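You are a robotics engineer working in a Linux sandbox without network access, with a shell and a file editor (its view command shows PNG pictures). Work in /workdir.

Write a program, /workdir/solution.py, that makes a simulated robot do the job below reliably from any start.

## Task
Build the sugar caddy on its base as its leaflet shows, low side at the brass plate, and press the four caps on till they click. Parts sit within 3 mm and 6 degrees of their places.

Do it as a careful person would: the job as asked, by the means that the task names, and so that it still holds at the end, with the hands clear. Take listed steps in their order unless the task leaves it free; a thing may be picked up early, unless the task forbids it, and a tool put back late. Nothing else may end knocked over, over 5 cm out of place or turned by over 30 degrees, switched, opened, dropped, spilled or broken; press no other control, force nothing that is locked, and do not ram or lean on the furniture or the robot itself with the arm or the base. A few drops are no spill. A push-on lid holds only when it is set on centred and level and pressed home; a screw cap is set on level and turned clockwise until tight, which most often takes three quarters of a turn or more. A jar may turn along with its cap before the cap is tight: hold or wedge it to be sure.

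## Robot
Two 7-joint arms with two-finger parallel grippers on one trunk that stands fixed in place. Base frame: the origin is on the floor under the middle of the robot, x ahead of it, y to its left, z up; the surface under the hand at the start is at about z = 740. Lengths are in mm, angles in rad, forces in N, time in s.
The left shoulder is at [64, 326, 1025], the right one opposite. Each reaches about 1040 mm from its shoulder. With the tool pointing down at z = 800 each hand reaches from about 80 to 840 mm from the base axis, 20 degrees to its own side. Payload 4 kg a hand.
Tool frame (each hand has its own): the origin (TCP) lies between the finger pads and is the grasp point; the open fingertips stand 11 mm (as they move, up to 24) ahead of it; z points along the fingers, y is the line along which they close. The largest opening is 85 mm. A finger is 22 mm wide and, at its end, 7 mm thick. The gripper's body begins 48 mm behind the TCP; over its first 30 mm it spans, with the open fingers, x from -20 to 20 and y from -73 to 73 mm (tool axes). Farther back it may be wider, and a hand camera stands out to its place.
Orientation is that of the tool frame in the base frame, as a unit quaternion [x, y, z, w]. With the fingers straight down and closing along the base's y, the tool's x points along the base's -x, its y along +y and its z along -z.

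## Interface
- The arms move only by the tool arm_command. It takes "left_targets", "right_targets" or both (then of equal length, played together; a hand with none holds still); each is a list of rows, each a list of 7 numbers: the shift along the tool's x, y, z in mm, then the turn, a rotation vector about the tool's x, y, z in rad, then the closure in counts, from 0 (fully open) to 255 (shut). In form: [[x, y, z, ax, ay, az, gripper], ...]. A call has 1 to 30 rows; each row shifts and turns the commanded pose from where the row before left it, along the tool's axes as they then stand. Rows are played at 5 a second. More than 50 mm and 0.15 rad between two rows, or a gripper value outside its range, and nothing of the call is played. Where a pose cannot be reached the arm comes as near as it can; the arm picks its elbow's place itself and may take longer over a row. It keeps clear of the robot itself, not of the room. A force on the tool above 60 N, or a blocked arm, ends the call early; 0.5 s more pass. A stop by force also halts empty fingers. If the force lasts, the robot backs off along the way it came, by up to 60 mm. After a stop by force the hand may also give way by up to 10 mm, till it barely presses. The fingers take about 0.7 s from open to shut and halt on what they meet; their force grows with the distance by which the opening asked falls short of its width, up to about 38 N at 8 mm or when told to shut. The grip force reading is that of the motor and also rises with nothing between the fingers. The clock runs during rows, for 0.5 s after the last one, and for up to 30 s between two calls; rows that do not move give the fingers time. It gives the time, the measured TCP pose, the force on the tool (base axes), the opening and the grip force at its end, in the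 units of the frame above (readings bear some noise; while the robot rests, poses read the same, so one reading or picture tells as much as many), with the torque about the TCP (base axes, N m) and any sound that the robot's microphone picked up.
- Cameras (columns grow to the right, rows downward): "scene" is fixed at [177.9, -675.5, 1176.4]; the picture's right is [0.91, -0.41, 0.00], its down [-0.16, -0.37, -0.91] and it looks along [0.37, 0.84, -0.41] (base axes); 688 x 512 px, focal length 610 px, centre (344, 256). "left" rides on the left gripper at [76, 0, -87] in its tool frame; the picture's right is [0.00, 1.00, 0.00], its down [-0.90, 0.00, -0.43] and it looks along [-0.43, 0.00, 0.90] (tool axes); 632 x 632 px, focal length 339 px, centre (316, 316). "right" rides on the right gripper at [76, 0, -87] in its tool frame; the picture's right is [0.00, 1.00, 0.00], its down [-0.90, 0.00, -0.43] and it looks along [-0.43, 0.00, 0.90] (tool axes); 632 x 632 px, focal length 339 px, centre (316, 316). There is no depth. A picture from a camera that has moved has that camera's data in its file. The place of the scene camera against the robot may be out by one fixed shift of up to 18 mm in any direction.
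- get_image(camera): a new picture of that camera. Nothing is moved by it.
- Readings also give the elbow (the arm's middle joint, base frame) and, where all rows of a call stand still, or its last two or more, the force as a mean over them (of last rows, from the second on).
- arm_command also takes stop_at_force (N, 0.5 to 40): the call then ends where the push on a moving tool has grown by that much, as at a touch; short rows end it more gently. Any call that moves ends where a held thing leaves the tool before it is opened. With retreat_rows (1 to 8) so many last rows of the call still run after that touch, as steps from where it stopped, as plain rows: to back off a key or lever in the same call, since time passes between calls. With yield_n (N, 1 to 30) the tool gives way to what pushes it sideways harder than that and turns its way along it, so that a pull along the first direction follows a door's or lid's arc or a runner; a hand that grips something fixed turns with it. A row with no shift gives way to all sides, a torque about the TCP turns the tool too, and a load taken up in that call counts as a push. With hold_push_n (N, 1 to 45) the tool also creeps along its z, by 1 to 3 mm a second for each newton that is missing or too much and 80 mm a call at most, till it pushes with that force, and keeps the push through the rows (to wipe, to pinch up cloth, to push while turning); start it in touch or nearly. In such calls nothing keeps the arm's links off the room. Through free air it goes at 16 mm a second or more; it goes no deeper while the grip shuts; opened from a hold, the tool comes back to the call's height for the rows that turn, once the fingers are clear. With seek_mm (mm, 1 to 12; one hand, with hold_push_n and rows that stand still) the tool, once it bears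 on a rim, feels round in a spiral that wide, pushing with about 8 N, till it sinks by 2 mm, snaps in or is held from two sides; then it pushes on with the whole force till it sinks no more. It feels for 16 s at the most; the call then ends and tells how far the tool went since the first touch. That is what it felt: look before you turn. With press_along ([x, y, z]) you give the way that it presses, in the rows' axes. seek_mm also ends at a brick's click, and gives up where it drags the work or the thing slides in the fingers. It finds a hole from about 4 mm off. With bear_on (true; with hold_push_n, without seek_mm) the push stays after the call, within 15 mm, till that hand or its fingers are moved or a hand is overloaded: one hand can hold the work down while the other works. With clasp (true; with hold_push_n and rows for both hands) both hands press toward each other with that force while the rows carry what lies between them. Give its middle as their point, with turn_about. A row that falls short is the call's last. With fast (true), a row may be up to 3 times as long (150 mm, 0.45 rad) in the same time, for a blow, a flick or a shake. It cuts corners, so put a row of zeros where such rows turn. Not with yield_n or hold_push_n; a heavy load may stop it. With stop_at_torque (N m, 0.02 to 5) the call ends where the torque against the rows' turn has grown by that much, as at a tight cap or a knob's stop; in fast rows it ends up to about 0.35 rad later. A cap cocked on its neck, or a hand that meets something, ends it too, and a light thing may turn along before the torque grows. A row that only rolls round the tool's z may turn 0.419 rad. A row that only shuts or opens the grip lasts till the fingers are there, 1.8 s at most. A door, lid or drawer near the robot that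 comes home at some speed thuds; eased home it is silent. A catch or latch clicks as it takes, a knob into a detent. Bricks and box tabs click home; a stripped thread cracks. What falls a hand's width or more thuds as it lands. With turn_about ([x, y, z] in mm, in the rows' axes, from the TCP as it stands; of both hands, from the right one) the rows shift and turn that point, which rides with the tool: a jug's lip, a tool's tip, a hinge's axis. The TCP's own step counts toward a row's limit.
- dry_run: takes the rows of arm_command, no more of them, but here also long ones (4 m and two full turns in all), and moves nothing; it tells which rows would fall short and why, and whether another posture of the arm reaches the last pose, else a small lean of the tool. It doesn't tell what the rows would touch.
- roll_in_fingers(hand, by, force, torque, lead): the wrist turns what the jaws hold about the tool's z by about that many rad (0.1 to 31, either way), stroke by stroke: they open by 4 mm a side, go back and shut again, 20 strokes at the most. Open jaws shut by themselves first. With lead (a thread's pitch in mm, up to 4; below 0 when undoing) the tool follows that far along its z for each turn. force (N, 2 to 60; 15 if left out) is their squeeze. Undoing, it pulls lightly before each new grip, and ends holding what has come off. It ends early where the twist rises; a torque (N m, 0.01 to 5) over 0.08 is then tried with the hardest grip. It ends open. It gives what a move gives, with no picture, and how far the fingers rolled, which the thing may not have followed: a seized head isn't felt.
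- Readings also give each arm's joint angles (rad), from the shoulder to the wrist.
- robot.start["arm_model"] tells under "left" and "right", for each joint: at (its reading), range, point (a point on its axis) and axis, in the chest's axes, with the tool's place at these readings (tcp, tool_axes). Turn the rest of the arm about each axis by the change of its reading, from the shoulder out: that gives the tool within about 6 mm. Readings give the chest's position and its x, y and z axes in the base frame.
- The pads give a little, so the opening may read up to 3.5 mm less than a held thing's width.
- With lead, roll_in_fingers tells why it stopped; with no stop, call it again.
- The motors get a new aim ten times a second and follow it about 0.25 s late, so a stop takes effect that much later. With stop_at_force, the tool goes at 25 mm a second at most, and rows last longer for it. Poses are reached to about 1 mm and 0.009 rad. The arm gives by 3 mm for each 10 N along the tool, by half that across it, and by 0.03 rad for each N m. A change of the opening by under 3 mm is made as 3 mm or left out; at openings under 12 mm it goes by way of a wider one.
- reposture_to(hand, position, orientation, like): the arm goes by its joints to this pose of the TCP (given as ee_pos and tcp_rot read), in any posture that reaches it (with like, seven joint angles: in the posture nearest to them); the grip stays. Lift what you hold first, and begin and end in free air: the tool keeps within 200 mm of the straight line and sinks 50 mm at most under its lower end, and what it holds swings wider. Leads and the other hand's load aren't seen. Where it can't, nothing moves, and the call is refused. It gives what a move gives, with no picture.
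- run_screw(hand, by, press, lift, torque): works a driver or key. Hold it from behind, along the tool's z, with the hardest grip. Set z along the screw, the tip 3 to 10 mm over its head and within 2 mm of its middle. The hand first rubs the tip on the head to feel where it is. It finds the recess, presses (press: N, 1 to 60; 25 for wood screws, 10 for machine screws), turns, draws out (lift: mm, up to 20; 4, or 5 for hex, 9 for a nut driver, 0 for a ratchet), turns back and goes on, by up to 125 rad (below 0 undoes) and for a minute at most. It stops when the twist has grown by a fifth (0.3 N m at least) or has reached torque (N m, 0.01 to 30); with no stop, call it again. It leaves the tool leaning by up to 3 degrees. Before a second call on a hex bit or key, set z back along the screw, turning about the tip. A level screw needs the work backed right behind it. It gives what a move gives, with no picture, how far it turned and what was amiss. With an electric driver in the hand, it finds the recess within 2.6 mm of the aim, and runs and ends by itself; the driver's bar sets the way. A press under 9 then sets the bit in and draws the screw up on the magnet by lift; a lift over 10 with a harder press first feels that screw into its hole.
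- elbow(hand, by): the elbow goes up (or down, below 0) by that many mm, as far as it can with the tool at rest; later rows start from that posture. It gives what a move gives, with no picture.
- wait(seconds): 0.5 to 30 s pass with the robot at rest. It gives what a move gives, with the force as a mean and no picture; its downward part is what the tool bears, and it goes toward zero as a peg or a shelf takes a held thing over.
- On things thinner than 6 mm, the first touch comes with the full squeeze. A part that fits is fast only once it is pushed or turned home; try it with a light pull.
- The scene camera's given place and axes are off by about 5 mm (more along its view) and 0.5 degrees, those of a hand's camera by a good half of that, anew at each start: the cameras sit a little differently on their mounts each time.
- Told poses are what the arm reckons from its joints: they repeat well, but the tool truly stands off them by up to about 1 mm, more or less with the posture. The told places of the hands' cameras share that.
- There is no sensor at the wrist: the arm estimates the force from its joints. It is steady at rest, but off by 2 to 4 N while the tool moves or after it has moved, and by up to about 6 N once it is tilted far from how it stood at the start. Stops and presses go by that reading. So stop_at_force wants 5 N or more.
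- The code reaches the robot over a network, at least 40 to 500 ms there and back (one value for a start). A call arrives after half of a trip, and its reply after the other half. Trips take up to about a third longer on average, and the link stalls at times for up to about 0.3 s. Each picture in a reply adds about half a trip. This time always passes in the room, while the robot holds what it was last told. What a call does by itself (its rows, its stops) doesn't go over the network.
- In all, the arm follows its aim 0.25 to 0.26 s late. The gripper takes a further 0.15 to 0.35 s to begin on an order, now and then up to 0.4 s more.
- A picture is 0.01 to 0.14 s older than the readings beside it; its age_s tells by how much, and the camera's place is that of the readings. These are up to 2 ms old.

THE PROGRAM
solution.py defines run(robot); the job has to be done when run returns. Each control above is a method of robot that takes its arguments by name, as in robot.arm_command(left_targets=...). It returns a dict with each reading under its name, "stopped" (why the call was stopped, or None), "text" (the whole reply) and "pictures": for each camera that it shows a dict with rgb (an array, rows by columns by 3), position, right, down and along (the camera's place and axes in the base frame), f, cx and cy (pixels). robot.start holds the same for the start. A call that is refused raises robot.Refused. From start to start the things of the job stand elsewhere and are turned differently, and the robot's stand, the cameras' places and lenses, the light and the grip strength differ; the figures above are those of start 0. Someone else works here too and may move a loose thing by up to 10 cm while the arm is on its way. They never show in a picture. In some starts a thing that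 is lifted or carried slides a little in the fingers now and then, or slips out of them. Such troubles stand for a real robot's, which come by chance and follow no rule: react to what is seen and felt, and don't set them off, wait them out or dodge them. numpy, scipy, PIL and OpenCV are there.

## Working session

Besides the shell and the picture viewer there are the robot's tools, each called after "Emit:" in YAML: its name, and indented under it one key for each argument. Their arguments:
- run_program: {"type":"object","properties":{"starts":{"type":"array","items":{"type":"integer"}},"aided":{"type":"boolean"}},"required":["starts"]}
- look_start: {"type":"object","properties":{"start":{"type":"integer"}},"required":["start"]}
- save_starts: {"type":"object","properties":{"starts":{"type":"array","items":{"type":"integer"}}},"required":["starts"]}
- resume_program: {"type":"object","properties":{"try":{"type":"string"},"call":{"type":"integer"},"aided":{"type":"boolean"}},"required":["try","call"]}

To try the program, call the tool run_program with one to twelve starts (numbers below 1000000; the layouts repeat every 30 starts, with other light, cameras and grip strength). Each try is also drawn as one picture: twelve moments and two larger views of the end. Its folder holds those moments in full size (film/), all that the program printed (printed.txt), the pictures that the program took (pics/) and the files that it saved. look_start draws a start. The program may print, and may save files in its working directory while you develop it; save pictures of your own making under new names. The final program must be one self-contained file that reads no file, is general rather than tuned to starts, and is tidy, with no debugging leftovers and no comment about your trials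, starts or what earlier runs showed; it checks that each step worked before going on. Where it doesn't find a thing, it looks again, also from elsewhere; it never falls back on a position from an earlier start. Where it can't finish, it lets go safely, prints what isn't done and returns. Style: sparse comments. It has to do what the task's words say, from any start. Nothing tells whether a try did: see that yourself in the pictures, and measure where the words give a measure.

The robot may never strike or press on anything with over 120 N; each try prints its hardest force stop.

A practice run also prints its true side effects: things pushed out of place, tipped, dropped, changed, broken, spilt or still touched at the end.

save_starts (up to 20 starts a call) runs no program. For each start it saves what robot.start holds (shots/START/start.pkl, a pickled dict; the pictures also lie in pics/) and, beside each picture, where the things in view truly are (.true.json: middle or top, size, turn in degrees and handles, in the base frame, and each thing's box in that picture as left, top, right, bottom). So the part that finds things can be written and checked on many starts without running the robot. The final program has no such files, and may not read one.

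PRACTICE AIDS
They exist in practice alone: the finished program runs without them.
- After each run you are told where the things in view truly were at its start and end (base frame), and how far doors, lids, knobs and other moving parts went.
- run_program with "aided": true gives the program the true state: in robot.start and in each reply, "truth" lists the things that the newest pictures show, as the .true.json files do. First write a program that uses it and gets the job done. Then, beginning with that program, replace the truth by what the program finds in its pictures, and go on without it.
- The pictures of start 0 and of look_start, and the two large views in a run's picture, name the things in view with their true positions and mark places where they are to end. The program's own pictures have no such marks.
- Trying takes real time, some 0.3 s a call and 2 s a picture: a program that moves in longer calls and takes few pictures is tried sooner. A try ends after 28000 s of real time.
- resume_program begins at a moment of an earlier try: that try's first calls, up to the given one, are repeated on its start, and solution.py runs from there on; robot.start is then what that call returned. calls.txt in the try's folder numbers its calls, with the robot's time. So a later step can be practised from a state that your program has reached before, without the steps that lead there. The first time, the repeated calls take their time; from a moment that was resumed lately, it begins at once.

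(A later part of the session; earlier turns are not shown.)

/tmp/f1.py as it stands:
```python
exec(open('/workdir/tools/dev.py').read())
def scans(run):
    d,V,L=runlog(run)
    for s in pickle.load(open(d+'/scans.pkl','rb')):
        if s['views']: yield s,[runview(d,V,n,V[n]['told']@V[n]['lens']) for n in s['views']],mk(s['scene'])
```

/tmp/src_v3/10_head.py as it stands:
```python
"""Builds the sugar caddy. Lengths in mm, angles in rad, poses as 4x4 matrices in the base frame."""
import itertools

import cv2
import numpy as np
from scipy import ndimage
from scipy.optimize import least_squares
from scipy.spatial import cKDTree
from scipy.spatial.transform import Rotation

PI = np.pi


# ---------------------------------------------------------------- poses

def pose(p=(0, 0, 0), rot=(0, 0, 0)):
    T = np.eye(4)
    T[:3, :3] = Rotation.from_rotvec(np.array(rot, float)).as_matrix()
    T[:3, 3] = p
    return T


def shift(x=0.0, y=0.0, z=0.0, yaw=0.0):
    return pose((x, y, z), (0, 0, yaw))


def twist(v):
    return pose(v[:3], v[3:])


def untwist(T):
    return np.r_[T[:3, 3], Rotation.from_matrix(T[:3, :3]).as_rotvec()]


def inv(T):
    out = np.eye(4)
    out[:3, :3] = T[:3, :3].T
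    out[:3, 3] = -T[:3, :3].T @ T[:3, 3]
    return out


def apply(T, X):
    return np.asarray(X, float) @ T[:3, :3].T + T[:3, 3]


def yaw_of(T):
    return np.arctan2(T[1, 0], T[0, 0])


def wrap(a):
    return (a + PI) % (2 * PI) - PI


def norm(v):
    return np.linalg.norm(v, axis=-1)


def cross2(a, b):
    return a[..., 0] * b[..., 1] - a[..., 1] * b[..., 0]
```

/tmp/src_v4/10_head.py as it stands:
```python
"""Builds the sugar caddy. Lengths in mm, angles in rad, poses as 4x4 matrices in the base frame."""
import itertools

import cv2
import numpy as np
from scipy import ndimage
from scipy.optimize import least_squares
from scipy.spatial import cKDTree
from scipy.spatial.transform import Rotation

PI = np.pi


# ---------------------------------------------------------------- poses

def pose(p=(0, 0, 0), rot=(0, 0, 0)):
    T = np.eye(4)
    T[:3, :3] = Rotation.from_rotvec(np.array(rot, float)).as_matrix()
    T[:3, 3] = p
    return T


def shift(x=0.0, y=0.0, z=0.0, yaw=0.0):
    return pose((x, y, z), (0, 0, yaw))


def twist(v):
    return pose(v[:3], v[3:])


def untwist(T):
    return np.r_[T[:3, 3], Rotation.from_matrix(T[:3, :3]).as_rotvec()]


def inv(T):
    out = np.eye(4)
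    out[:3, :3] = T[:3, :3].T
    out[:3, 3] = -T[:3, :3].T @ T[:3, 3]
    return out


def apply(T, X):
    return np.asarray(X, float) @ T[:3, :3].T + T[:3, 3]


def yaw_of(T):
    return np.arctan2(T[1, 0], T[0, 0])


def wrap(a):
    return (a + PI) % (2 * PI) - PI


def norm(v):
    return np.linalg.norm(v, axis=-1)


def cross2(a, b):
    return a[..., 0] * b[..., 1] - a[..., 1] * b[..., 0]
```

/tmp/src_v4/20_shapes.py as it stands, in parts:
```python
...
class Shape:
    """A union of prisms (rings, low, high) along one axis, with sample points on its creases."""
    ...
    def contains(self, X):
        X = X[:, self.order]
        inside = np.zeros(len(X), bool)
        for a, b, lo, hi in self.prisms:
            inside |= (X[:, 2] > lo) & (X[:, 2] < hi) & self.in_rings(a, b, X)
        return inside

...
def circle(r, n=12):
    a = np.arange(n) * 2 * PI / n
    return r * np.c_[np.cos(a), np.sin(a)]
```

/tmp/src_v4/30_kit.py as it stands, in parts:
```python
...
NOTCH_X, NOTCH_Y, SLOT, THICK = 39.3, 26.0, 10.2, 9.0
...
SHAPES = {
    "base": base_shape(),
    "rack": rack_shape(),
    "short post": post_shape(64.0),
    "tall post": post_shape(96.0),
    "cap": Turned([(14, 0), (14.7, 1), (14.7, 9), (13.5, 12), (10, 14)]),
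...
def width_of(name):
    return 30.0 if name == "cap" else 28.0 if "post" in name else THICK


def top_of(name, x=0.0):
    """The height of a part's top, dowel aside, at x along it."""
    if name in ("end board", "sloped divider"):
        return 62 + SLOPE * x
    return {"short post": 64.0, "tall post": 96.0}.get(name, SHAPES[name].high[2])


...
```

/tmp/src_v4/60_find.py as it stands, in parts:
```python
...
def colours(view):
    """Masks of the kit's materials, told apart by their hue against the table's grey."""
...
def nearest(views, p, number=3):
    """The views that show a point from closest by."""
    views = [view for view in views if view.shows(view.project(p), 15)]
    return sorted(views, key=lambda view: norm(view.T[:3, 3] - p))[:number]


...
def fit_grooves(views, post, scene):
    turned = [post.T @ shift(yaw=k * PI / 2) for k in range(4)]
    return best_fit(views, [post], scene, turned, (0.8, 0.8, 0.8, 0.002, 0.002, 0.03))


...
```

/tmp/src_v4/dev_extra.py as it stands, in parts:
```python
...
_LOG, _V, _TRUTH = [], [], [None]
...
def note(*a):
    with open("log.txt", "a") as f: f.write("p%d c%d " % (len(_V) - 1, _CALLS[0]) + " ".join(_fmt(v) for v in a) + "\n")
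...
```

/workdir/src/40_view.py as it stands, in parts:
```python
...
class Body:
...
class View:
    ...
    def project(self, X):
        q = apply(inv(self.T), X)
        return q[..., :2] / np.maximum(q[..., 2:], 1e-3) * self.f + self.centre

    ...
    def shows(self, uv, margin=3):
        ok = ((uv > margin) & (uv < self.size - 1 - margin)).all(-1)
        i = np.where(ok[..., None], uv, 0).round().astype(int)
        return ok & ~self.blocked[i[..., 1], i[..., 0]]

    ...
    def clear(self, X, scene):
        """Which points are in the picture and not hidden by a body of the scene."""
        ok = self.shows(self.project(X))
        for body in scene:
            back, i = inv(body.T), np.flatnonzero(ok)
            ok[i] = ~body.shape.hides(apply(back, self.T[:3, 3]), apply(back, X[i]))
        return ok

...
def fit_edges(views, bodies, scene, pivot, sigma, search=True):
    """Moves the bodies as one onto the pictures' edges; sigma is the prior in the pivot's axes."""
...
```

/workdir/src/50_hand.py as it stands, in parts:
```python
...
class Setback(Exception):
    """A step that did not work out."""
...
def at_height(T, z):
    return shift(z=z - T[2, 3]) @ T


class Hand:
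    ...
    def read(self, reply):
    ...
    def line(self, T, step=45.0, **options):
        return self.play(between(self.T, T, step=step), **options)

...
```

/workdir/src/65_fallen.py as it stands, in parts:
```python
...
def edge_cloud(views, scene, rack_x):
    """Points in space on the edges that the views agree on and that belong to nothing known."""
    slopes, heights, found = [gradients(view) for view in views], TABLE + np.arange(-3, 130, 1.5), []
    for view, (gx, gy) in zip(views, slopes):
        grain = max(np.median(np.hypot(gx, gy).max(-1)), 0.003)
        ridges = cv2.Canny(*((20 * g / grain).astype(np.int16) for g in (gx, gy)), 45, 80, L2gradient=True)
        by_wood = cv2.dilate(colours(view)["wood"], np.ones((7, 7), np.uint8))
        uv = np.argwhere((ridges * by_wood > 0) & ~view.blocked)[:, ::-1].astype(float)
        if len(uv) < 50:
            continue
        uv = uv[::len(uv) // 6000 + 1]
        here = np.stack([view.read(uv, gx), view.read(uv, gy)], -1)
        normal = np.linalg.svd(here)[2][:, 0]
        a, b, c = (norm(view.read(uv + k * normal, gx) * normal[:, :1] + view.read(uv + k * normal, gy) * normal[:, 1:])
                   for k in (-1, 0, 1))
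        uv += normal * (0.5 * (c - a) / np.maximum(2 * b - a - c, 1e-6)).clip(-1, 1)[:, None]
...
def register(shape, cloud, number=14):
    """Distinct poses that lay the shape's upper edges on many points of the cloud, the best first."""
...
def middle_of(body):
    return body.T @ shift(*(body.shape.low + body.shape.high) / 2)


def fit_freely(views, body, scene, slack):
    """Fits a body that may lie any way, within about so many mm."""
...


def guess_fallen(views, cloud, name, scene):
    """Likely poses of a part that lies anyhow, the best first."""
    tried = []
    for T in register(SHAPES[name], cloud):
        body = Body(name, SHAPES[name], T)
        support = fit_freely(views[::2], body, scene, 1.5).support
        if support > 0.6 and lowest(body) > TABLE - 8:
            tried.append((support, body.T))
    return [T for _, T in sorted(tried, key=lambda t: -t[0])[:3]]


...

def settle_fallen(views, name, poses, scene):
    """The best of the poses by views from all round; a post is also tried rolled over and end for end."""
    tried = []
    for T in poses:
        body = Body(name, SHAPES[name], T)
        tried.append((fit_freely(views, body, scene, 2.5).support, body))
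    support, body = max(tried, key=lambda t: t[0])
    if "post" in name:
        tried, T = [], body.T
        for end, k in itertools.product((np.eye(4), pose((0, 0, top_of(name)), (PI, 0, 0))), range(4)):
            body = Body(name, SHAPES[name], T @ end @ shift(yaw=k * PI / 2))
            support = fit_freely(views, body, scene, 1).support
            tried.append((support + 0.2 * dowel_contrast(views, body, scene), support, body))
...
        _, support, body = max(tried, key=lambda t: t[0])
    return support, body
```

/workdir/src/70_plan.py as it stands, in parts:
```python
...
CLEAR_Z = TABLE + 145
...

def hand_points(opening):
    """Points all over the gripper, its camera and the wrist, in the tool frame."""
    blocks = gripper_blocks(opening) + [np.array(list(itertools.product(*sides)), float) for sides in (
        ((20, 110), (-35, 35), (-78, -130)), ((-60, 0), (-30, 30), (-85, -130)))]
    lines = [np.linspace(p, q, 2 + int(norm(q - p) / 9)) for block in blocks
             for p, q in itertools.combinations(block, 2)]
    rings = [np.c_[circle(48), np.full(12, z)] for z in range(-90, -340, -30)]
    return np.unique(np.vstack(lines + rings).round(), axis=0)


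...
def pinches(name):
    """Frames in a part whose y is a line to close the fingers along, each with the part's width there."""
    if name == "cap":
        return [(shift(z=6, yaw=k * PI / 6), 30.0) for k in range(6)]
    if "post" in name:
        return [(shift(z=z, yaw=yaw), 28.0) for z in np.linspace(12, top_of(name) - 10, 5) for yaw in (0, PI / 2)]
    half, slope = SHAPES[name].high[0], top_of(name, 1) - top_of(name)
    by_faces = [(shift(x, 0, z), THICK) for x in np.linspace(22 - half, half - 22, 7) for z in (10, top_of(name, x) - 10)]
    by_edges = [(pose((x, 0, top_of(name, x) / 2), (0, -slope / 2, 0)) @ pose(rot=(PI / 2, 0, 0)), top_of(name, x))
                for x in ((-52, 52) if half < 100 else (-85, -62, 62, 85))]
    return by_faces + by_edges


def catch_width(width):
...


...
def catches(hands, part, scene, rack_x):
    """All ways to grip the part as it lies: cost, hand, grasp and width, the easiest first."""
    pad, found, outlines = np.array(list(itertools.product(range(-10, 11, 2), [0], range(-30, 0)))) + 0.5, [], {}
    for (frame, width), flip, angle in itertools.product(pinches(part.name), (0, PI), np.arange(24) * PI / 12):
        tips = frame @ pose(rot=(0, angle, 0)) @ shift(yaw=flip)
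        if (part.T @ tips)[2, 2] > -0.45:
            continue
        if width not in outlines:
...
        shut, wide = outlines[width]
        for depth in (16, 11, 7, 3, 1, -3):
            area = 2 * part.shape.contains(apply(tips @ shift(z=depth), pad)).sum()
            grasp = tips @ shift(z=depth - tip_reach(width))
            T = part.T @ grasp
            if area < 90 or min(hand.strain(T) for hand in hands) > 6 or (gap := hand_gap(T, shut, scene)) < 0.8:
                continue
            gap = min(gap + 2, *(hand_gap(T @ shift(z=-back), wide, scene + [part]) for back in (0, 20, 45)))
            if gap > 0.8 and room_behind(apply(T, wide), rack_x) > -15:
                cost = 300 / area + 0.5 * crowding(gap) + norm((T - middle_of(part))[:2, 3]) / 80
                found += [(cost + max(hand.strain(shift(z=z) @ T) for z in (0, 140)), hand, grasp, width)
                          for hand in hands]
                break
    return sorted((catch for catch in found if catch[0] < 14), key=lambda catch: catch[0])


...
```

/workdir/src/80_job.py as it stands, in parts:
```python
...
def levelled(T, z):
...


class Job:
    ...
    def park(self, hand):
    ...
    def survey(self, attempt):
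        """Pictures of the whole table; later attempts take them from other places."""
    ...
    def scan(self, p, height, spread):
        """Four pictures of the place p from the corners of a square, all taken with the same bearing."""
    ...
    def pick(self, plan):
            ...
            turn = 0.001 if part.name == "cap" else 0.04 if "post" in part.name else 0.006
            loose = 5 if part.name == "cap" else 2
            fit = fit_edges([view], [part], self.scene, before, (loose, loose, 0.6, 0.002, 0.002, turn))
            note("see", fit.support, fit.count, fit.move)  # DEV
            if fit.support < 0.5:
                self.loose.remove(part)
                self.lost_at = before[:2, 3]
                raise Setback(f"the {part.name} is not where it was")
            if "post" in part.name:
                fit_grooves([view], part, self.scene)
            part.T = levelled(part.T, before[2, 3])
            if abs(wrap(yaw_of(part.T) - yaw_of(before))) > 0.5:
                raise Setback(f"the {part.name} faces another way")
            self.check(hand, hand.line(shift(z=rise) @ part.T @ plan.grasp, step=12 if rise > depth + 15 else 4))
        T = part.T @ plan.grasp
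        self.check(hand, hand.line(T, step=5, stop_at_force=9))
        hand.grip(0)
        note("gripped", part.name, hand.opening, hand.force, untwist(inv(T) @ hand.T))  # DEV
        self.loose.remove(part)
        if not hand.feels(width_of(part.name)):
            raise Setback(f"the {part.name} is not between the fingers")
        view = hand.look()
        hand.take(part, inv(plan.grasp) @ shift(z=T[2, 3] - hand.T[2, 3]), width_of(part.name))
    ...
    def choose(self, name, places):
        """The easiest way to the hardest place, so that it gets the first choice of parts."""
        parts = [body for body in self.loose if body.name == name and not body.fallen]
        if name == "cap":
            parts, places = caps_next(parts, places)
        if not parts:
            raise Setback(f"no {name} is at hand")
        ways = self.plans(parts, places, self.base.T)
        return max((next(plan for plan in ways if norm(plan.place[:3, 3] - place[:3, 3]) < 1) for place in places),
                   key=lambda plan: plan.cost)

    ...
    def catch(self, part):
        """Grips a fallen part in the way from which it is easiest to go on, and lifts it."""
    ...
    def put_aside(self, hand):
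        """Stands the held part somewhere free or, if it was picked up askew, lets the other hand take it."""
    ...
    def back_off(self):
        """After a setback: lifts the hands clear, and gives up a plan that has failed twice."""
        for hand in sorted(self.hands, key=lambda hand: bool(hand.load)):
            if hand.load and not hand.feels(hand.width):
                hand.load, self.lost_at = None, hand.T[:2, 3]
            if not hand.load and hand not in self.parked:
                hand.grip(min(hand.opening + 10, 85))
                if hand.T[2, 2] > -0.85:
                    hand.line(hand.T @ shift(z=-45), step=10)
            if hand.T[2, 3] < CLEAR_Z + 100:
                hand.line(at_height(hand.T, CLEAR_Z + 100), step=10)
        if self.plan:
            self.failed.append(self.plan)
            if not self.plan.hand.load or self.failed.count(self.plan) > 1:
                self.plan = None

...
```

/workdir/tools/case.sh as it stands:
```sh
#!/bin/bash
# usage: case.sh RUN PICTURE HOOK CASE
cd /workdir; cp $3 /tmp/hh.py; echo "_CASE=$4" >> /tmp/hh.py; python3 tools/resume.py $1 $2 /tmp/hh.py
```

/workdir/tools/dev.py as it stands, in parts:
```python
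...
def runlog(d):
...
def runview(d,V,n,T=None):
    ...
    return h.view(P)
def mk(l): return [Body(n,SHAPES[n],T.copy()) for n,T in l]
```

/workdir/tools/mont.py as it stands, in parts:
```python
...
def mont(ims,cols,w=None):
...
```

```bash
cd /workdir; cut -c1-200 runs/032_start11/log.txt | grep -v "true-bel" | head -40; python3 - <<'EOF'
import cv2,numpy as np,pickle,glob
exec(open('/workdir/tools/mont.py').read().split('if __name__')[0])
fs=sorted(glob.glob('/workdir/runs/032_start11/v*.png')); print(len(fs))
cv2.imwrite('/workdir/view/a.png',mont([cv2.imread(fs[i])[:430] for i in (0,3,7,len(fs)-1)],2))
EOF
```

```text
p0 c6 see 0.96 60 [0.58 -0.50 0.36 | 0.0 0.0 -0.0]
p1 c8 see 0.96 60 [-0.06 0.04 -0.07 | 0.0 0.0 -0.0]
p1 c11 gripped cap 29.60 [-1.10 2.40 3.70] [-0.05 -0.37 -0.52 | -2.0 -2.0 2.0]
p2 c12 load 0.95 38 [0.46 -0.03 -0.15 | -0.0 0.5 0.0]
p2 c18 EVENT 740.20 None stopped in row 2 (left hand): the arm was blocked (forearm on something outside); the commanded pose is now th 29.60 18.00 [297.80 400.40 962.10] [331.30 -541.00 1058.70]
p2 c18 FAILED the left hand was stopped in row 2 (left hand): the arm was blocked (forearm on something outside); the commanded pose is now the measured one
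p2 c20 EVENT 743.60 thud None 42.30 18.00 [298.00 401.10 985.00] [331.30 -541.00 1058.70]
p2 c21 dry left hand would fall short: row 5, 6, 7, 8, 9, 10, 11, 12, 13, 14, 15, 16, 17, 18, 19, 20, 21, 22, 23, 24, 25, 26, 27, 28 (row 5: the arm would meet the robot's
p2 c22 dry left hand would fall short: row 6, 7, 8, 9, 10, 11, 12, 13, 14, 15, 16, 17, 18, 19, 20, 21, 22, 23, 24, 25, 26, 27, 28, 29 (row 6: the arm would meet the robot'
p2 c23 dry left hand would fall short: row 6, 7, 8, 9, 10, 11, 12, 13, 14, 15, 16, 17, 18, 19, 20, 21, 22, 23, 24, 25, 26, 27, 28, 29 (row 6: the arm would meet the robot'
p2 c24 dry left hand would fall short: row 7, 12, 13, 14, 15, 16 (row 7: joint 6 at its end (1 is at the shoulder); short by 20.0 mm and 0.087 rad; another posture of the 
p2 c25 dry left hand would fall short: row 8, 13, 14, 15, 16, 17 (row 8: joint 6 at its end (1 is at the shoulder); short by 41.0 mm and 0.192 rad; another posture of the 
p2 c26 dry left hand would fall short: row 8, 13, 14, 15, 16, 17 (row 8: joint 6 at its end (1 is at the shoulder); short by 41.0 mm and 0.192 rad; another posture of the 
p2 c26 FAILED the cap is out of reach
p2 c31 dry left hand would fall short: row 7, 8, 9, 10, 11, 12, 13, 14, 15, 16, 17, 18, 19, 20, 21, 22, 23, 24, 25, 26, 27, 28 (row 7: joint 4, 7 at its end (1 is at the s
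p2 c32 dry left hand would fall short: row 8, 9, 10, 11, 12, 13, 14, 15, 16, 17, 18, 19, 20, 21, 22, 23, 24, 25, 26, 27, 28, 29 (row 8: joint 4, 7 at its end (1 is at the 
p2 c33 dry left hand would fall short: row 8, 9, 10, 11, 12, 13, 14, 15, 16, 17, 18, 19, 20, 21, 22, 23, 24, 25, 26, 27, 28, 29 (row 8: joint 4, 7 at its end (1 is at the 
p2 c34 dry left hand would fall short: row 6, 7, 8, 9, 10, 11, 12, 13, 14, 15, 16 (row 6: joint 6 at its end (1 is at the shoulder); short by 15.0 mm and 0.087 rad; anothe
p2 c35 dry left hand would fall short: row 7, 8, 9, 10, 11, 12, 13, 14, 15, 16, 17 (row 7: joint 6 at its end (1 is at the shoulder); short by 34.0 mm and 0.192 rad; anoth
p2 c36 dry left hand would fall short: row 7, 8, 9, 10, 11, 12, 13, 14, 15, 16, 17 (row 7: joint 6 at its end (1 is at the shoulder); short by 34.0 mm and 0.192 rad; anoth
p2 c36 FAILED the cap is out of reach
p2 c41 dry left hand would fall short: row 9, 10, 11, 12, 13, 14, 15, 16, 17, 18, 19, 20, 21, 22 (row 9: joint 4, 7 at its end (1 is at the shoulder); short by 16.0 mm and
p2 c42 dry left hand would fall short: row 9, 10, 11, 12, 13, 14, 15, 16, 17, 18, 19, 20, 21, 22 (row 9: joint 4, 7 at its end (1 is at the shoulder); short by 7.0 mm and 
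p2 c43 dry left hand would fall short: row 9, 10, 11, 12, 13, 14, 15, 16, 17, 18, 19, 20, 21, 22 (row 9: joint 4, 7 at its end (1 is at the shoulder); short by 7.0 mm and 
p2 c44 dry left hand would fall short: row 6, 7, 8, 9, 10, 11, 12, 13, 14, 15, 16 (row 6: joint 6 at its end (1 is at the shoulder); short by 33.0 mm and 0.209 rad; anothe
p2 c45 dry left hand would fall short: row 6, 7, 8, 9, 10, 11, 12, 13, 14, 15, 16, 17 (row 6: joint 6 at its end (1 is at the shoulder); short by 16.0 mm and 0.105 rad; an
p2 c46 dry left hand would fall short: row 6, 7, 8, 9, 10, 11, 12, 13, 14, 15, 16, 17 (row 6: joint 6 at its end (1 is at the shoulder); short by 16.0 mm and 0.105 rad; an
p2 c46 FAILED the cap is out of reach
p2 c49 cpu 2.00
3Traceback (most recent call last):
  File "<stdin>", line 4, in <module>
IndexError: list index out of range
```

View /workdir/view/a.png

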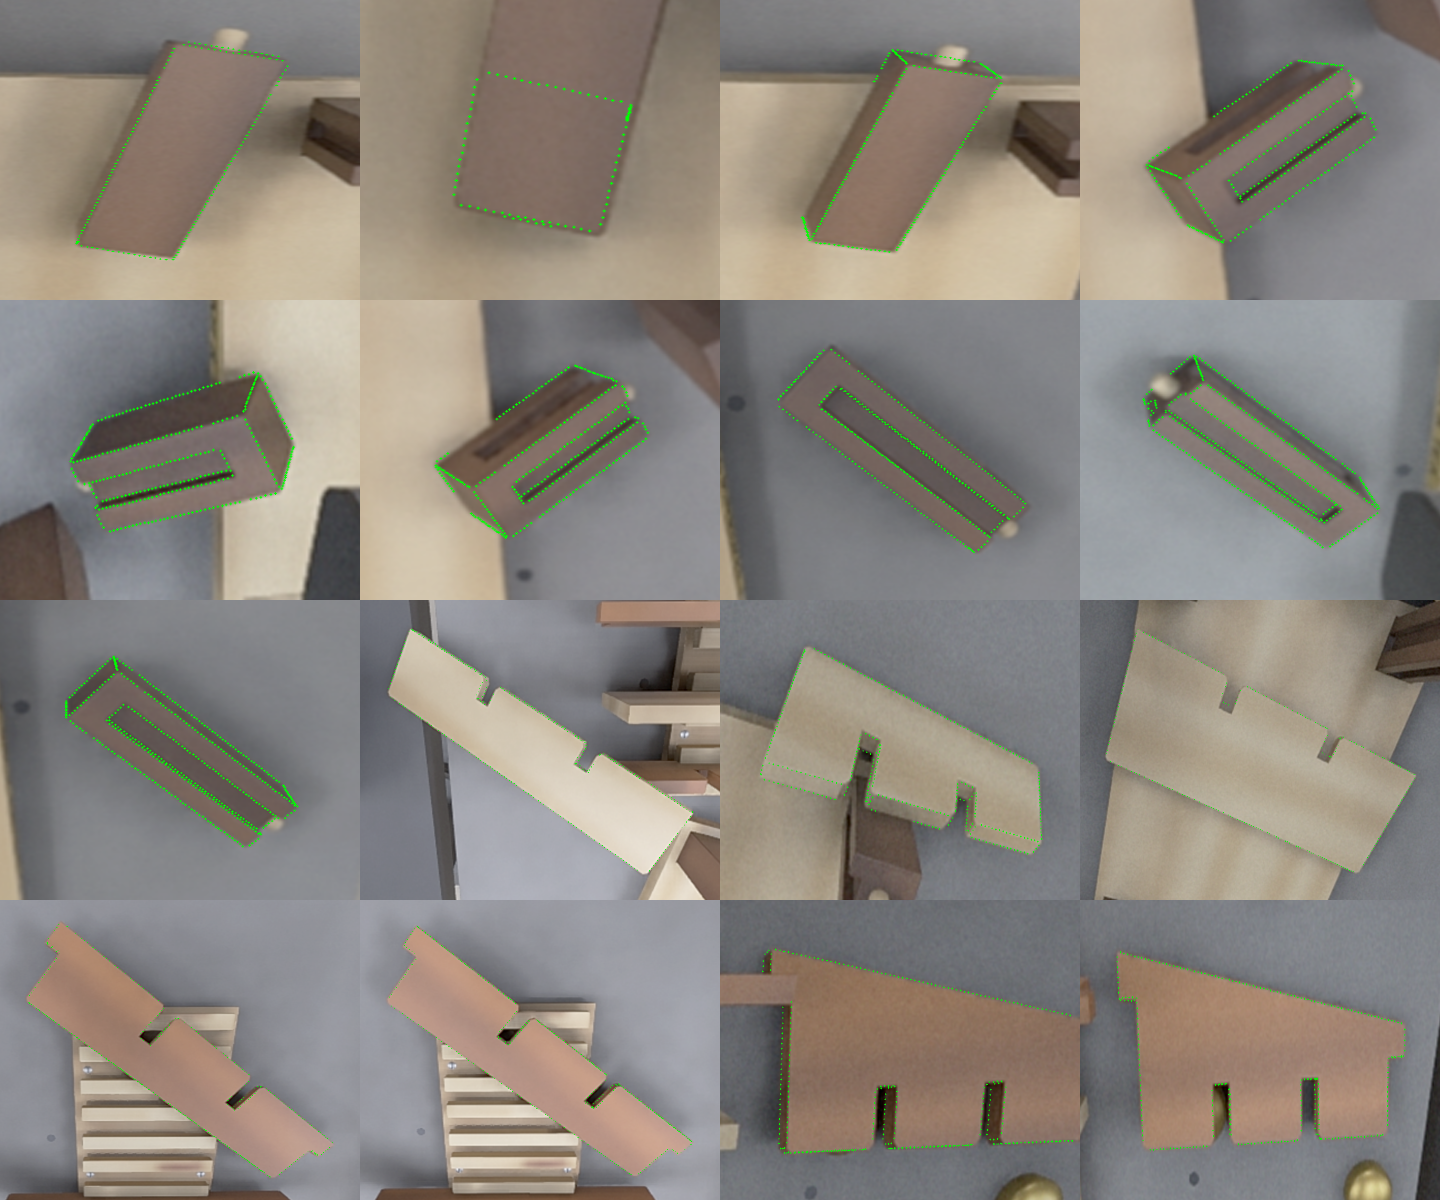

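```bash
cd /workdir; cat > tools/ed.py <<'EOF'
def sub(p, pairs):
    p='/workdir/src/'+p; s=open(p).read()
    for a,b in pairs:
        assert s.count(a)==1,(p,a,s.count(a)); s=s.replace(a,b)
    open(p,'w').write(s)
def cut(p,a,b,new):
    p='/workdir/src/'+p; s=open(p).read(); i=s.index(a); j=s.index(b,i) if b else len(s); open(p,'w').write(s[:i]+new+s[j:])
EOF
python3 - <<'EOF'
exec(open('/workdir/tools/ed.py').read())
sub('80_job.py',[('''                hand.line(at_height(hand.T, CLEAR_Z + 100), step=10)
        if self.plan:''','''                hand.line(at_height(hand.T, CLEAR_Z + 100), step=10)
            if self.setbacks > 1:
                self.park(hand)
        if self.plan:''')])
EOF
cat > /tmp/h5.py <<'EOF'
_SCANS = []
def _dump(job, name, views, p):
    _SCANS.append(dict(name=name, views=[v.n for v in views], scene=[(b.name, b.T.copy()) for b in job.scene], p=p, rack_x=job.rack_x))
    pickle.dump(_SCANS, open("scans.pkl", "wb"))
def _hook(job):
    try:
        cap = min([b for b in job.loose if b.name == "cap"], key=lambda b: norm(b.T[:2, 3] - (338, -78)))
        cap.T = cap.T @ pose((0, 0, 14), (PI, 0, 0)); cap.fallen = True
        job.catch(cap)
        while any(h.load for h in job.hands): job.put_aside([h for h in job.hands if h.load][0])
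        p = cap.T[:2, 3]; job.loose.remove(cap)
        views = job.scan(np.array(p), 300, 28); _dump(job, "cap", views, p)
        views = job.scan(np.array(p), 270, 65); _dump(job, "cap", views, p)
        note("TRUTH", str([(t["centre"], t["tilt"]) for t in _TRUTH[0] if "cap" in t["name"]]))
        views = job.survey(0); _dump(job, "cap", views, p)
    except (Setback, AssertionError) as e:
        note("FAILED", e); job.back_off()
    raise SystemError("done")
EOF
tools/case.sh 025_start11 12 /tmp/h5.py 0
```

```text
2050 solution.py
```

Emit:
resume_program:
  try: "025_start11"
  call: 48
  aided: true

```text
start 11: the program ran to its end; ended at 147 s after 13 calls; force stops 0; side effects: none; picture: runs/033_start11/film.png
truly, at the start (base frame, mm): caddy base middle [429.0, 118.0, 750.0], turned 75.0 degrees; short post middle [243.0, 29.0, 776.0], turned -102.0 degrees; short post middle [226.0, -263.0, 776.0], turned 67.0 degrees; tall post middle [265.0, 207.0, 792.0], turned -171.0 degrees; tall post middle [230.0, 133.0, 792.0], turned 59.0 degrees; low front board middle [405.0, 462.0, 775.0], turned 0.0 degrees; tall back board middle [405.0, 366.0, 791.0], turned 0.0 degrees; long divider middle [405.0, 414.0, 777.0], turned 0.0 degrees; long divider middle [405.0, 318.0, 777.0], turned 0.0 degrees; sloped end board middle [460.0, -118.0, 790.0], turned 0.0 degrees; sloped end board middle [460.0, -214.0, 790.0], turned 0.0 degrees; sloped divider middle [460.0, -166.0, 791.0], turned 0.0 degrees; sloped divider middle [460.0, -262.0, 791.0], turned 0.0 degrees; brass post cap middle [215.0, -170.0, 747.0], turned -81.0 degrees; brass post cap middle [291.0, -320.0, 747.0], turned -127.0 degrees; brass post cap middle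 [283.0, -111.0, 747.0], turned -32.0 degrees
truly, at the end (base frame, mm): caddy base middle [429.0, 118.0, 750.0], turned 75.0 degrees; short post middle [243.0, 29.0, 776.0], turned -102.0 degrees; short post middle [226.0, -263.0, 776.0], turned 67.0 degrees; tall post middle [265.0, 207.0, 792.0], turned -171.0 degrees; tall post middle [230.0, 133.0, 792.0], turned 59.0 degrees; low front board middle [405.0, 462.0, 775.0], turned 0.0 degrees; tall back board middle [405.0, 366.0, 791.0], turned 0.0 degrees; long divider middle [405.0, 414.0, 777.0], turned 0.0 degrees; long divider middle [405.0, 318.0, 777.0], turned 0.0 degrees; sloped end board middle [460.0, -118.0, 790.0], turned 0.0 degrees; sloped end board middle [460.0, -214.0, 790.0], turned 0.0 degrees; sloped divider middle [460.0, -166.0, 791.0], turned 0.0 degrees; sloped divider middle [460.0, -262.0, 791.0], turned 0.0 degrees; brass post cap middle [215.0, -170.0, 747.0], turned -81.0 degrees; brass post cap middle [291.0, -320.0, 747.0], turned -127.0 degrees; brass post cap middle [292.0, -111.0, 747.0], turned -36.0 degrees
Traceback (most recent call last):
  File "solution.py", line 2045, in run
    _run(_Proxy(robot))
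    ~~~~^^^^^^^^^^^^^^^
  File "solution.py", line 1994, in run
    if not job.work():
           ~~~~~~~~^^
  File "solution.py", line 1976, in work
    self.find_kit(self.setbacks)
    ~~~~~~~~~~~~~^^^^^^^^^^^^^^^
  File "solution.py", line 2065, in _resumed
    _hook(self)
    ~~~~~^^^^^^
  File "solution.py", line 2091, in _hook
    raise SystemError("done")
SystemError: done
```

```bash
cd /workdir; cut -c1-200 runs/033_start11/log.txt; python3 tools/fits.py 033_start11 2 1 0
```

```text
p-1 c6 ===== catch cap left 7.18 30.00 [-18.38 0.00 -12.38] 45.00
p0 c7 see 0.58 60 [-1.89 -0.17 -0.23 | -0.0 -0.1 -0.0]
p0 c10 gripped cap 0.00 [-3.10 1.00 2.10] [-0.69 0.46 -1.58 | -0.0 -3.1 -0.0]
p0 c10 FAILED the fallen cap is not between the fingers
p0 c13 cpu 27.70
```

View /workdir/view/a.png

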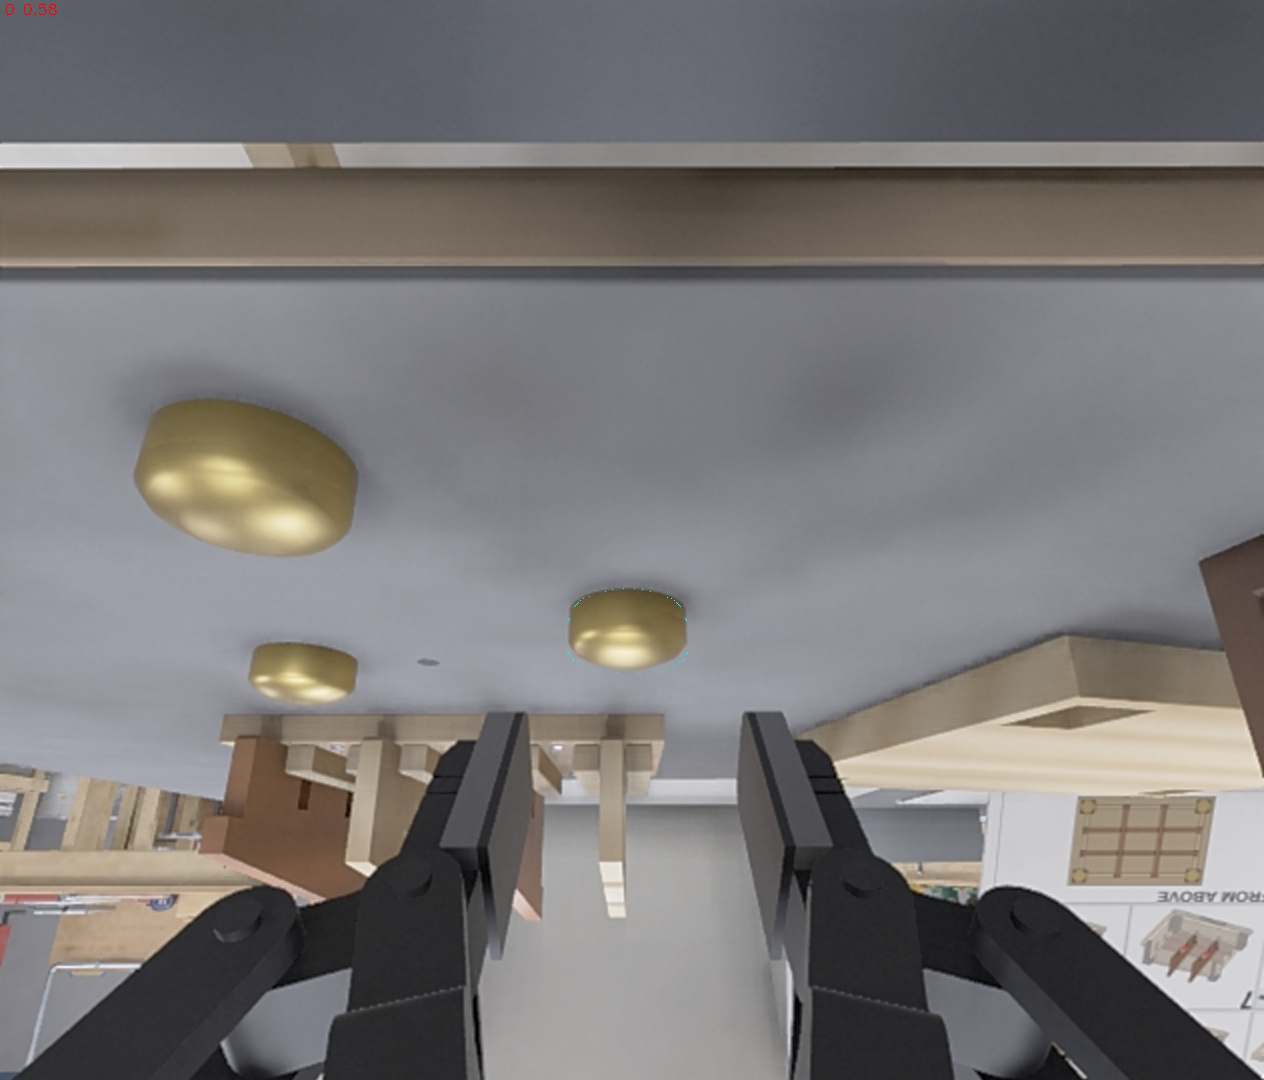

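```bash
cd /workdir; python3 - <<'EOF'
exec(open('/workdir/tools/ed.py').read())
sub('10_head.py',[('import itertools\n','import functools\nimport itertools\n')])
sub('70_plan.py',[
('''def hand_points(opening):
''','''@functools.lru_cache(maxsize=64)
def hand_points(opening):
'''),
('''        return [(shift(z=6, yaw=k * PI / 6), 30.0) for k in range(6)]''','''        return [(shift(yaw=k * PI / 6) @ shift(x, 0, 7), 30.0) for k in range(6) for x in (-10, 0, 10)]'''),
('''    pad, found, outlines = np.array(list(itertools.product(range(-10, 11, 2), [0], range(-30, 0)))) + 0.5, [], {}
''','''    pad, found = np.array(list(itertools.product(range(-10, 11, 2), [0], np.arange(-29.5, 0)))), []
    core, least = (Shape([], plain=[([circle(3.5)], 1, 11)]), 30) if part.name == "cap" else (part.shape, 90)
'''),
('''        if width not in outlines:
            outlines[width] = hand_points(width), hand_points(catch_width(width))
        shut, wide = outlines[width]
''','''        shut, wide = hand_points(width), hand_points(catch_width(width))
'''),
('2 * part.shape.contains(','2 * core.contains('),
('area < 90 or','area < least or'),
('cost = 300 / area +','cost = 3.3 * least / area +'),
])
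EOF
tools/case.sh 025_start11 12 /tmp/h5.py 0
```

```text
2051 solution.py
```

Emit:
resume_program:
  try: "025_start11"
  call: 48
  aided: true

```text
start 11: the program ran to its end; ended at 251 s after 76 calls; force stops 0; side effects: none; picture: runs/034_start11/film.png
truly, at the start (base frame, mm): caddy base middle [429.0, 118.0, 750.0], turned 75.0 degrees; short post middle [243.0, 29.0, 776.0], turned -102.0 degrees; short post middle [226.0, -263.0, 776.0], turned 67.0 degrees; tall post middle [265.0, 207.0, 792.0], turned -171.0 degrees; tall post middle [230.0, 133.0, 792.0], turned 59.0 degrees; low front board middle [405.0, 462.0, 775.0], turned 0.0 degrees; tall back board middle [405.0, 366.0, 791.0], turned 0.0 degrees; long divider middle [405.0, 414.0, 777.0], turned 0.0 degrees; long divider middle [405.0, 318.0, 777.0], turned 0.0 degrees; sloped end board middle [460.0, -118.0, 790.0], turned 0.0 degrees; sloped end board middle [460.0, -214.0, 790.0], turned 0.0 degrees; sloped divider middle [460.0, -166.0, 791.0], turned 0.0 degrees; sloped divider middle [460.0, -262.0, 791.0], turned 0.0 degrees; brass post cap middle [215.0, -170.0, 747.0], turned -81.0 degrees; brass post cap middle [291.0, -320.0, 747.0], turned -127.0 degrees; brass post cap middle [283.0, -111.0, 747.0], turned -32.0 degrees
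truly, at the end (base frame, mm): caddy base middle [429.0, 118.0, 750.0], turned 75.0 degrees; short post middle [243.0, 29.0, 776.0], turned -102.0 degrees; short post middle [226.0, -263.0, 776.0], turned 67.0 degrees; tall post middle [265.0, 207.0, 792.0], turned -171.0 degrees; tall post middle [230.0, 133.0, 792.0], turned 59.0 degrees; low front board middle [405.0, 462.0, 775.0], turned 0.0 degrees; tall back board middle [405.0, 366.0, 791.0], turned 0.0 degrees; long divider middle [405.0, 414.0, 777.0], turned 0.0 degrees; long divider middle [405.0, 318.0, 777.0], turned 0.0 degrees; sloped end board middle [460.0, -118.0, 790.0], turned 0.0 degrees; sloped end board middle [460.0, -214.0, 790.0], turned 0.0 degrees; sloped divider middle [460.0, -166.0, 791.0], turned 0.0 degrees; sloped divider middle [460.0, -262.0, 791.0], turned 0.0 degrees; brass post cap middle [215.0, -170.0, 747.0], turned -81.0 degrees; brass post cap middle [291.0, -320.0, 747.0], turned -127.0 degrees; brass post cap middle [321.0, -79.0, 747.0], turned 33.0 degrees
Traceback (most recent call last):
  File "solution.py", line 2046, in run
    _run(_Proxy(robot))
    ~~~~^^^^^^^^^^^^^^^
  File "solution.py", line 1995, in run
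    if not job.work():
           ~~~~~~~~^^
  File "solution.py", line 1977, in work
    self.find_kit(self.setbacks)
    ~~~~~~~~~~~~~^^^^^^^^^^^^^^^
  File "solution.py", line 2066, in _resumed
    _hook(self)
    ~~~~~^^^^^^
  File "solution.py", line 2092, in _hook
    raise SystemError("done")
SystemError: done
```

```bash
cd /workdir; cut -c1-200 runs/034_start11/log.txt
```

```text
p-1 c6 ===== catch cap left 5.40 30.00 [-8.38 0.00 -11.38] 45.00
p0 c7 see 0.55 60 [-2.41 -0.38 -0.22 | -0.0 -0.0 -0.0]
p0 c10 gripped cap 29.90 [-0.80 1.20 1.10] [0.33 -0.65 0.02 | 8.1 1.4 -1.2]
p0 c11 aside 3.08 [519.62 4.76 1013.38] True
p1 c18 offered 0.93 60 [0.21 0.09 6.17 | 0.3 -11.9 -0.5]
p2 c20 offered 0.83 120 [0.22 0.52 0.38 | -5.0 -2.7 1.7]
p2 c23 taken 29.90 [-1.30 0.00 5.70] [-0.58 0.11 -0.57 | -3.3 -2.7 -2.2]
p3 c27 true-believed [0.39 -0.56 5.60] tilt 112 believed 68.5
p3 c27 load 0.94 41 [-0.94 -0.15 -2.09 | -0.1 8.5 0.0]
p3 c27 aside 0.00 [320.00 -78.00 740.00] False
p3 c32 EVENT 196.20 None stopped in row 17 (right hand): the force on the tool changed by as much as was asked; the commanded pose now  40.00 29.90 [329.70 540.30 1060.10] [320.80 -79.00 772.00]
p3 c32 set down [0.35 -1.40 4.96] [-0.20 -1.50 0.50]
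p11 c54 TRUTH [([215.0, -170.0, 747.0], 0), ([291.0, -320.0, 747.0], 0), ([321.0, -79.0, 747.0], 180)]
p17 c76 cpu 30.58
```

```bash
cd /workdir; cat > /tmp/f6.py <<'EOF'
exec(open('/tmp/f1.py').read())
ims=[]
for s,views,scene in scans('034'):
    for v in (views[:3] if len(views)==4 else nearest(views,np.array([321,-79,747.]))):
        for p,flip in (((321,-79),1),((215,-170),0)):
            sup=[]
            for f in (0,1):
                b=Body('cap',SHAPES['cap'],shift(*p,740)@(pose((0,0,14),(PI,0,0)) if f else np.eye(4)))
                sup.append(fit_edges([v],[b],[],shift(*p,747),(1.5,1.5,.3,.001,.001,.001)).support)
            c=v.project(np.array([*p,747.])); 
            if v.shows(c,32):
                im=cv2.resize(v.rgb[int(c[1])-30:int(c[1])+30,int(c[0])-30:int(c[0])+30,::-1],(200,200),interpolation=cv2.INTER_CUBIC); cv2.putText(im,'%d %.2f %.2f'%(flip,*sup),(3,18),0,.6,(0,0,255),2); ims.append(im)
cv2.imwrite('view/a.png',mont(ims,6))
EOF
python3 /tmp/f6.py
```

```text
(no output)
```

View /workdir/view/a.png

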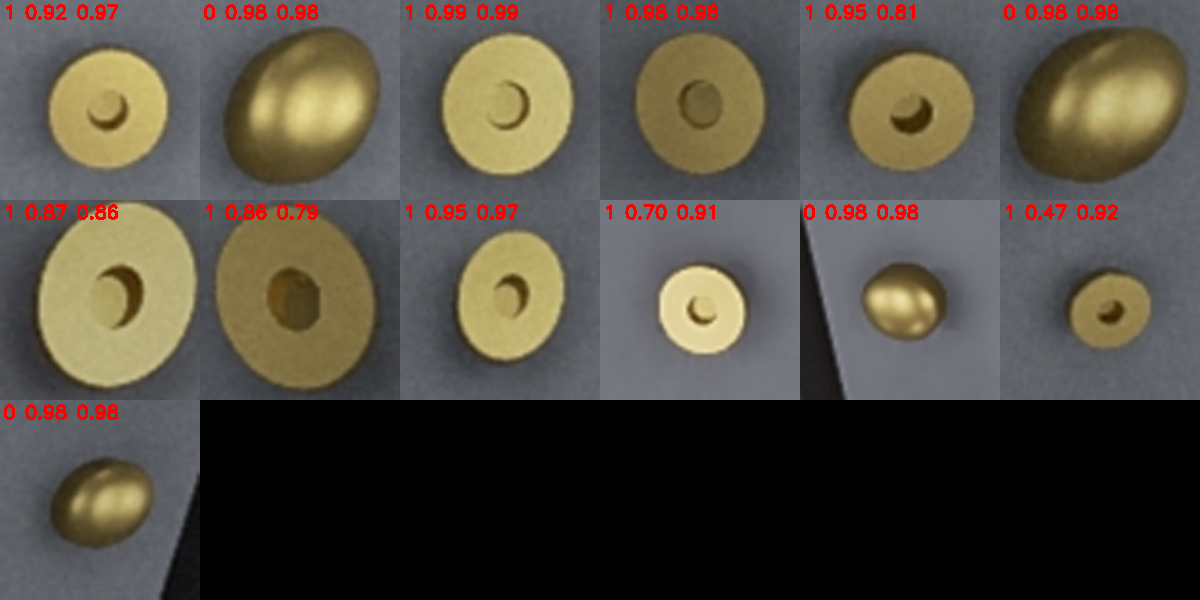

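```bash
cd /workdir; python3 - <<'EOF'
exec(open('/workdir/tools/ed.py').read())
sub('65_fallen.py',[
('cv2.dilate(colours(view)["wood"], np.ones((7, 7), np.uint8))','cv2.dilate(colours(view)["wood"] + colours(view)["brass"], np.ones((7, 7), np.uint8))'),
('ridges * by_wood > 0','ridges * by_kit > 0'),('by_wood = ','by_kit = '),
('''    tried = []
    for T in register(SHAPES[name], cloud):
''','''    if name == "cap":
        return guess_cap(views, cloud)
    tried = []
    for T in register(SHAPES[name], cloud):
'''),
('''def guess_fallen(''','''def guess_cap(views, cloud):
    """Poses with every tilt, where the cloud has most points on brass."""
    for view in views:
        cloud = cloud[view.read(view.project(cloud), cv2.dilate(colours(view)["brass"], np.ones((9, 9), np.uint8))) > 0.5]
    near = max(cKDTree(cloud).query_ball_point(cloud, 24), key=len, default=[])
    if len(near) < 12:
        return []
    p = (cloud[near].min(0) + cloud[near].max(0)) / 2
    return [shift(*p, 2 * PI * k / n) @ pose(rot=(tilt, 0, 0)) @ shift(z=-7)
            for tilt, n in ((0, 1), (PI / 4, 6), (PI / 2, 8)) for k in range(n)]


def guess_fallen('''),
('''def settle_fallen(''','''def right_way_up(views, cap, scene):
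    """From -1 to 1: is it the dome that shines and the underside that is evenly lit?"""
    ring, votes, weight = np.vstack([circle(r, 16) for r in (7.5, 9.5, 11.5)]), 0.0, 0.2
    for view in views:
        eye = apply(inv(cap.T), view.T[:3, 3])
        facing, X = eye[2] / norm(eye), apply(cap.T, np.c_[ring, np.full(48, 13.0 * (eye[2] > 0))])
        seen = view.clear(X, [body for body in scene if body is not cap])
        if abs(facing) > 0.3 and seen.sum() > 24:
            low, high = np.percentile(np.log(view.read(view.project(X[seen]))[:, 0] + 10), (15, 85))
            note("face", facing, high - low)  # DEV
            votes, weight = votes + facing * np.tanh((high - low - 0.17) / 0.06), weight + abs(facing)
    return votes / weight


def turned_over(name):
    return pose((0, 0, top_of(name)), (PI, 0, 0))


def settle_fallen('''),
])
cut('65_fallen.py','    if "post" in name:\n        tried, T = [], body.T',None,'''    if width_of(name) > THICK:
        tried, T, clue = [], body.T, right_way_up if name == "cap" else dowel_contrast
        for end, k in itertools.product((np.eye(4), turned_over(name)), range(1 if name == "cap" else 4)):
            body = Body(name, SHAPES[name], T @ end @ shift(yaw=k * PI / 2))
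            support = fit_freely(views, body, scene, 1).support
            tried.append((support + 0.2 * clue(views, body, scene), support, body))
        note("ends", " ".join("%.2f/%.2f" % t[:2] for t in tried))  # DEV
        _, support, body = max(tried, key=lambda t: t[0])
    return support, body
''')
sub('65_fallen.py',[('a post is also tried rolled over and end for end."""','posts and caps are also tried the other way up."""')])
sub('80_job.py',[('''            if "post" in part.name:
                fit_grooves([view], part, self.scene)
            part.T = levelled(part.T, before[2, 3])
''','''            if "post" in part.name:
                fit_grooves([view], part, self.scene)
            part.T = levelled(part.T, before[2, 3])
            if part.name == "cap" and right_way_up([view], part, self.scene) < -0.3:
                part.T, part.fallen = part.T @ turned_over("cap"), True
                raise Setback("a cap lies upside down")
''')])
EOF
cat > /tmp/f7.py <<'EOF'
exec(open('/tmp/f1.py').read())
vals=[]
def note(*a):
    if a[0]=='face': vals.append(a[2])
    else: print(*a)
for d in sorted(glob.glob('/workdir/runs/0[12]*')):
    try: d,V,L=runlog(d.split('/')[-1])
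    except Exception: continue
    vals=[]
    for l in L:
        if l['bodies'][0][0]=='cap' and l['bodies'][0][1][2,3]<745 and l['support']>.7 and l['sigma'][0]>=2:
            right_way_up([runview(d,V,l['n'],l['T'])],mk(l['bodies'])[0],[])
    if vals: print(d[-12:],np.round(sorted(vals),2))
S=list(scans('034')); vals=[]
s,views,scene=S[0]; X=edge_cloud(views,scene,s['rack_x']); g=guess_fallen(views,X,'cap',scene); print(len(X),len(g),g and apply(g[0],(0,0,7)))
t0=time.time(); sup,b=settle_fallen(S[1][1],'cap',g,scene); print(sup,middle_of(b)[:3,3],np.degrees(np.arccos(b.T[2,2])),np.round(vals,2),time.time()-t0)
s,views,scene=list(scans('029'))[-1]; X=edge_cloud(views,scene,s['rack_x']); g=guess_fallen(views,X,'cap',scene); print(len(X),len(g),g and apply(g[0],(0,0,7))); vals=[]
sup,b=settle_fallen(views,'cap',g,scene); print(sup,middle_of(b)[:3,3],np.degrees(np.arccos(b.T[2,2])),np.round(vals,2))
EOF
python3 /tmp/f7.py
```

```text
/015_start10 [0.54 0.59 0.63 0.65 0.65 0.67 0.68 0.69]
s/015_start5 [0.38 0.4  0.47 0.54 0.57 0.58 0.6  0.61 0.62 0.63]
s/016_start5 [0.43 0.44 0.49 0.55]
s/017_start5 [0.53 0.54]
s/018_start5 [0.54 0.56]
s/019_start5 [0.54 0.56]
s/020_start5 [0.53 0.55]
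s/021_start5 [0.55 0.56]
s/022_start5 [0.44 0.56]
s/023_start5 [0.52 0.54 0.54 0.55]
s/024_start5 [0.47 0.47 0.48 0.49 0.49 0.5  0.52 0.52 0.52 0.59]
/025_start11 [0.53 0.55 0.56 0.58 0.59 0.59 0.61 0.61 0.62 0.63]
/025_start12 [0.48 0.53 0.54 0.57 0.59 0.62 0.65 0.73]
s/025_start6 [0.58]
/029_start11 [0.53 0.55 0.55 0.55]
55 15 [317.676 -80.319 753.875]
ends 0.78/0.85 0.94/0.84
0.8417528534763064 [320.32  -78.455 750.57 ] 145.58520471978682 [0.13 0.06 0.28 0.14 0.11 0.03 0.32 0.07] 0.8921618461608887
540 15 [258.956 139.015 747.125]
ends 1.13/0.94 0.75/0.94
0.9366459747423274 [258.991 140.255 747.395] 35.952596321030555 [0.7  0.65 0.67 0.67 0.67 0.62 0.66 0.63]
```

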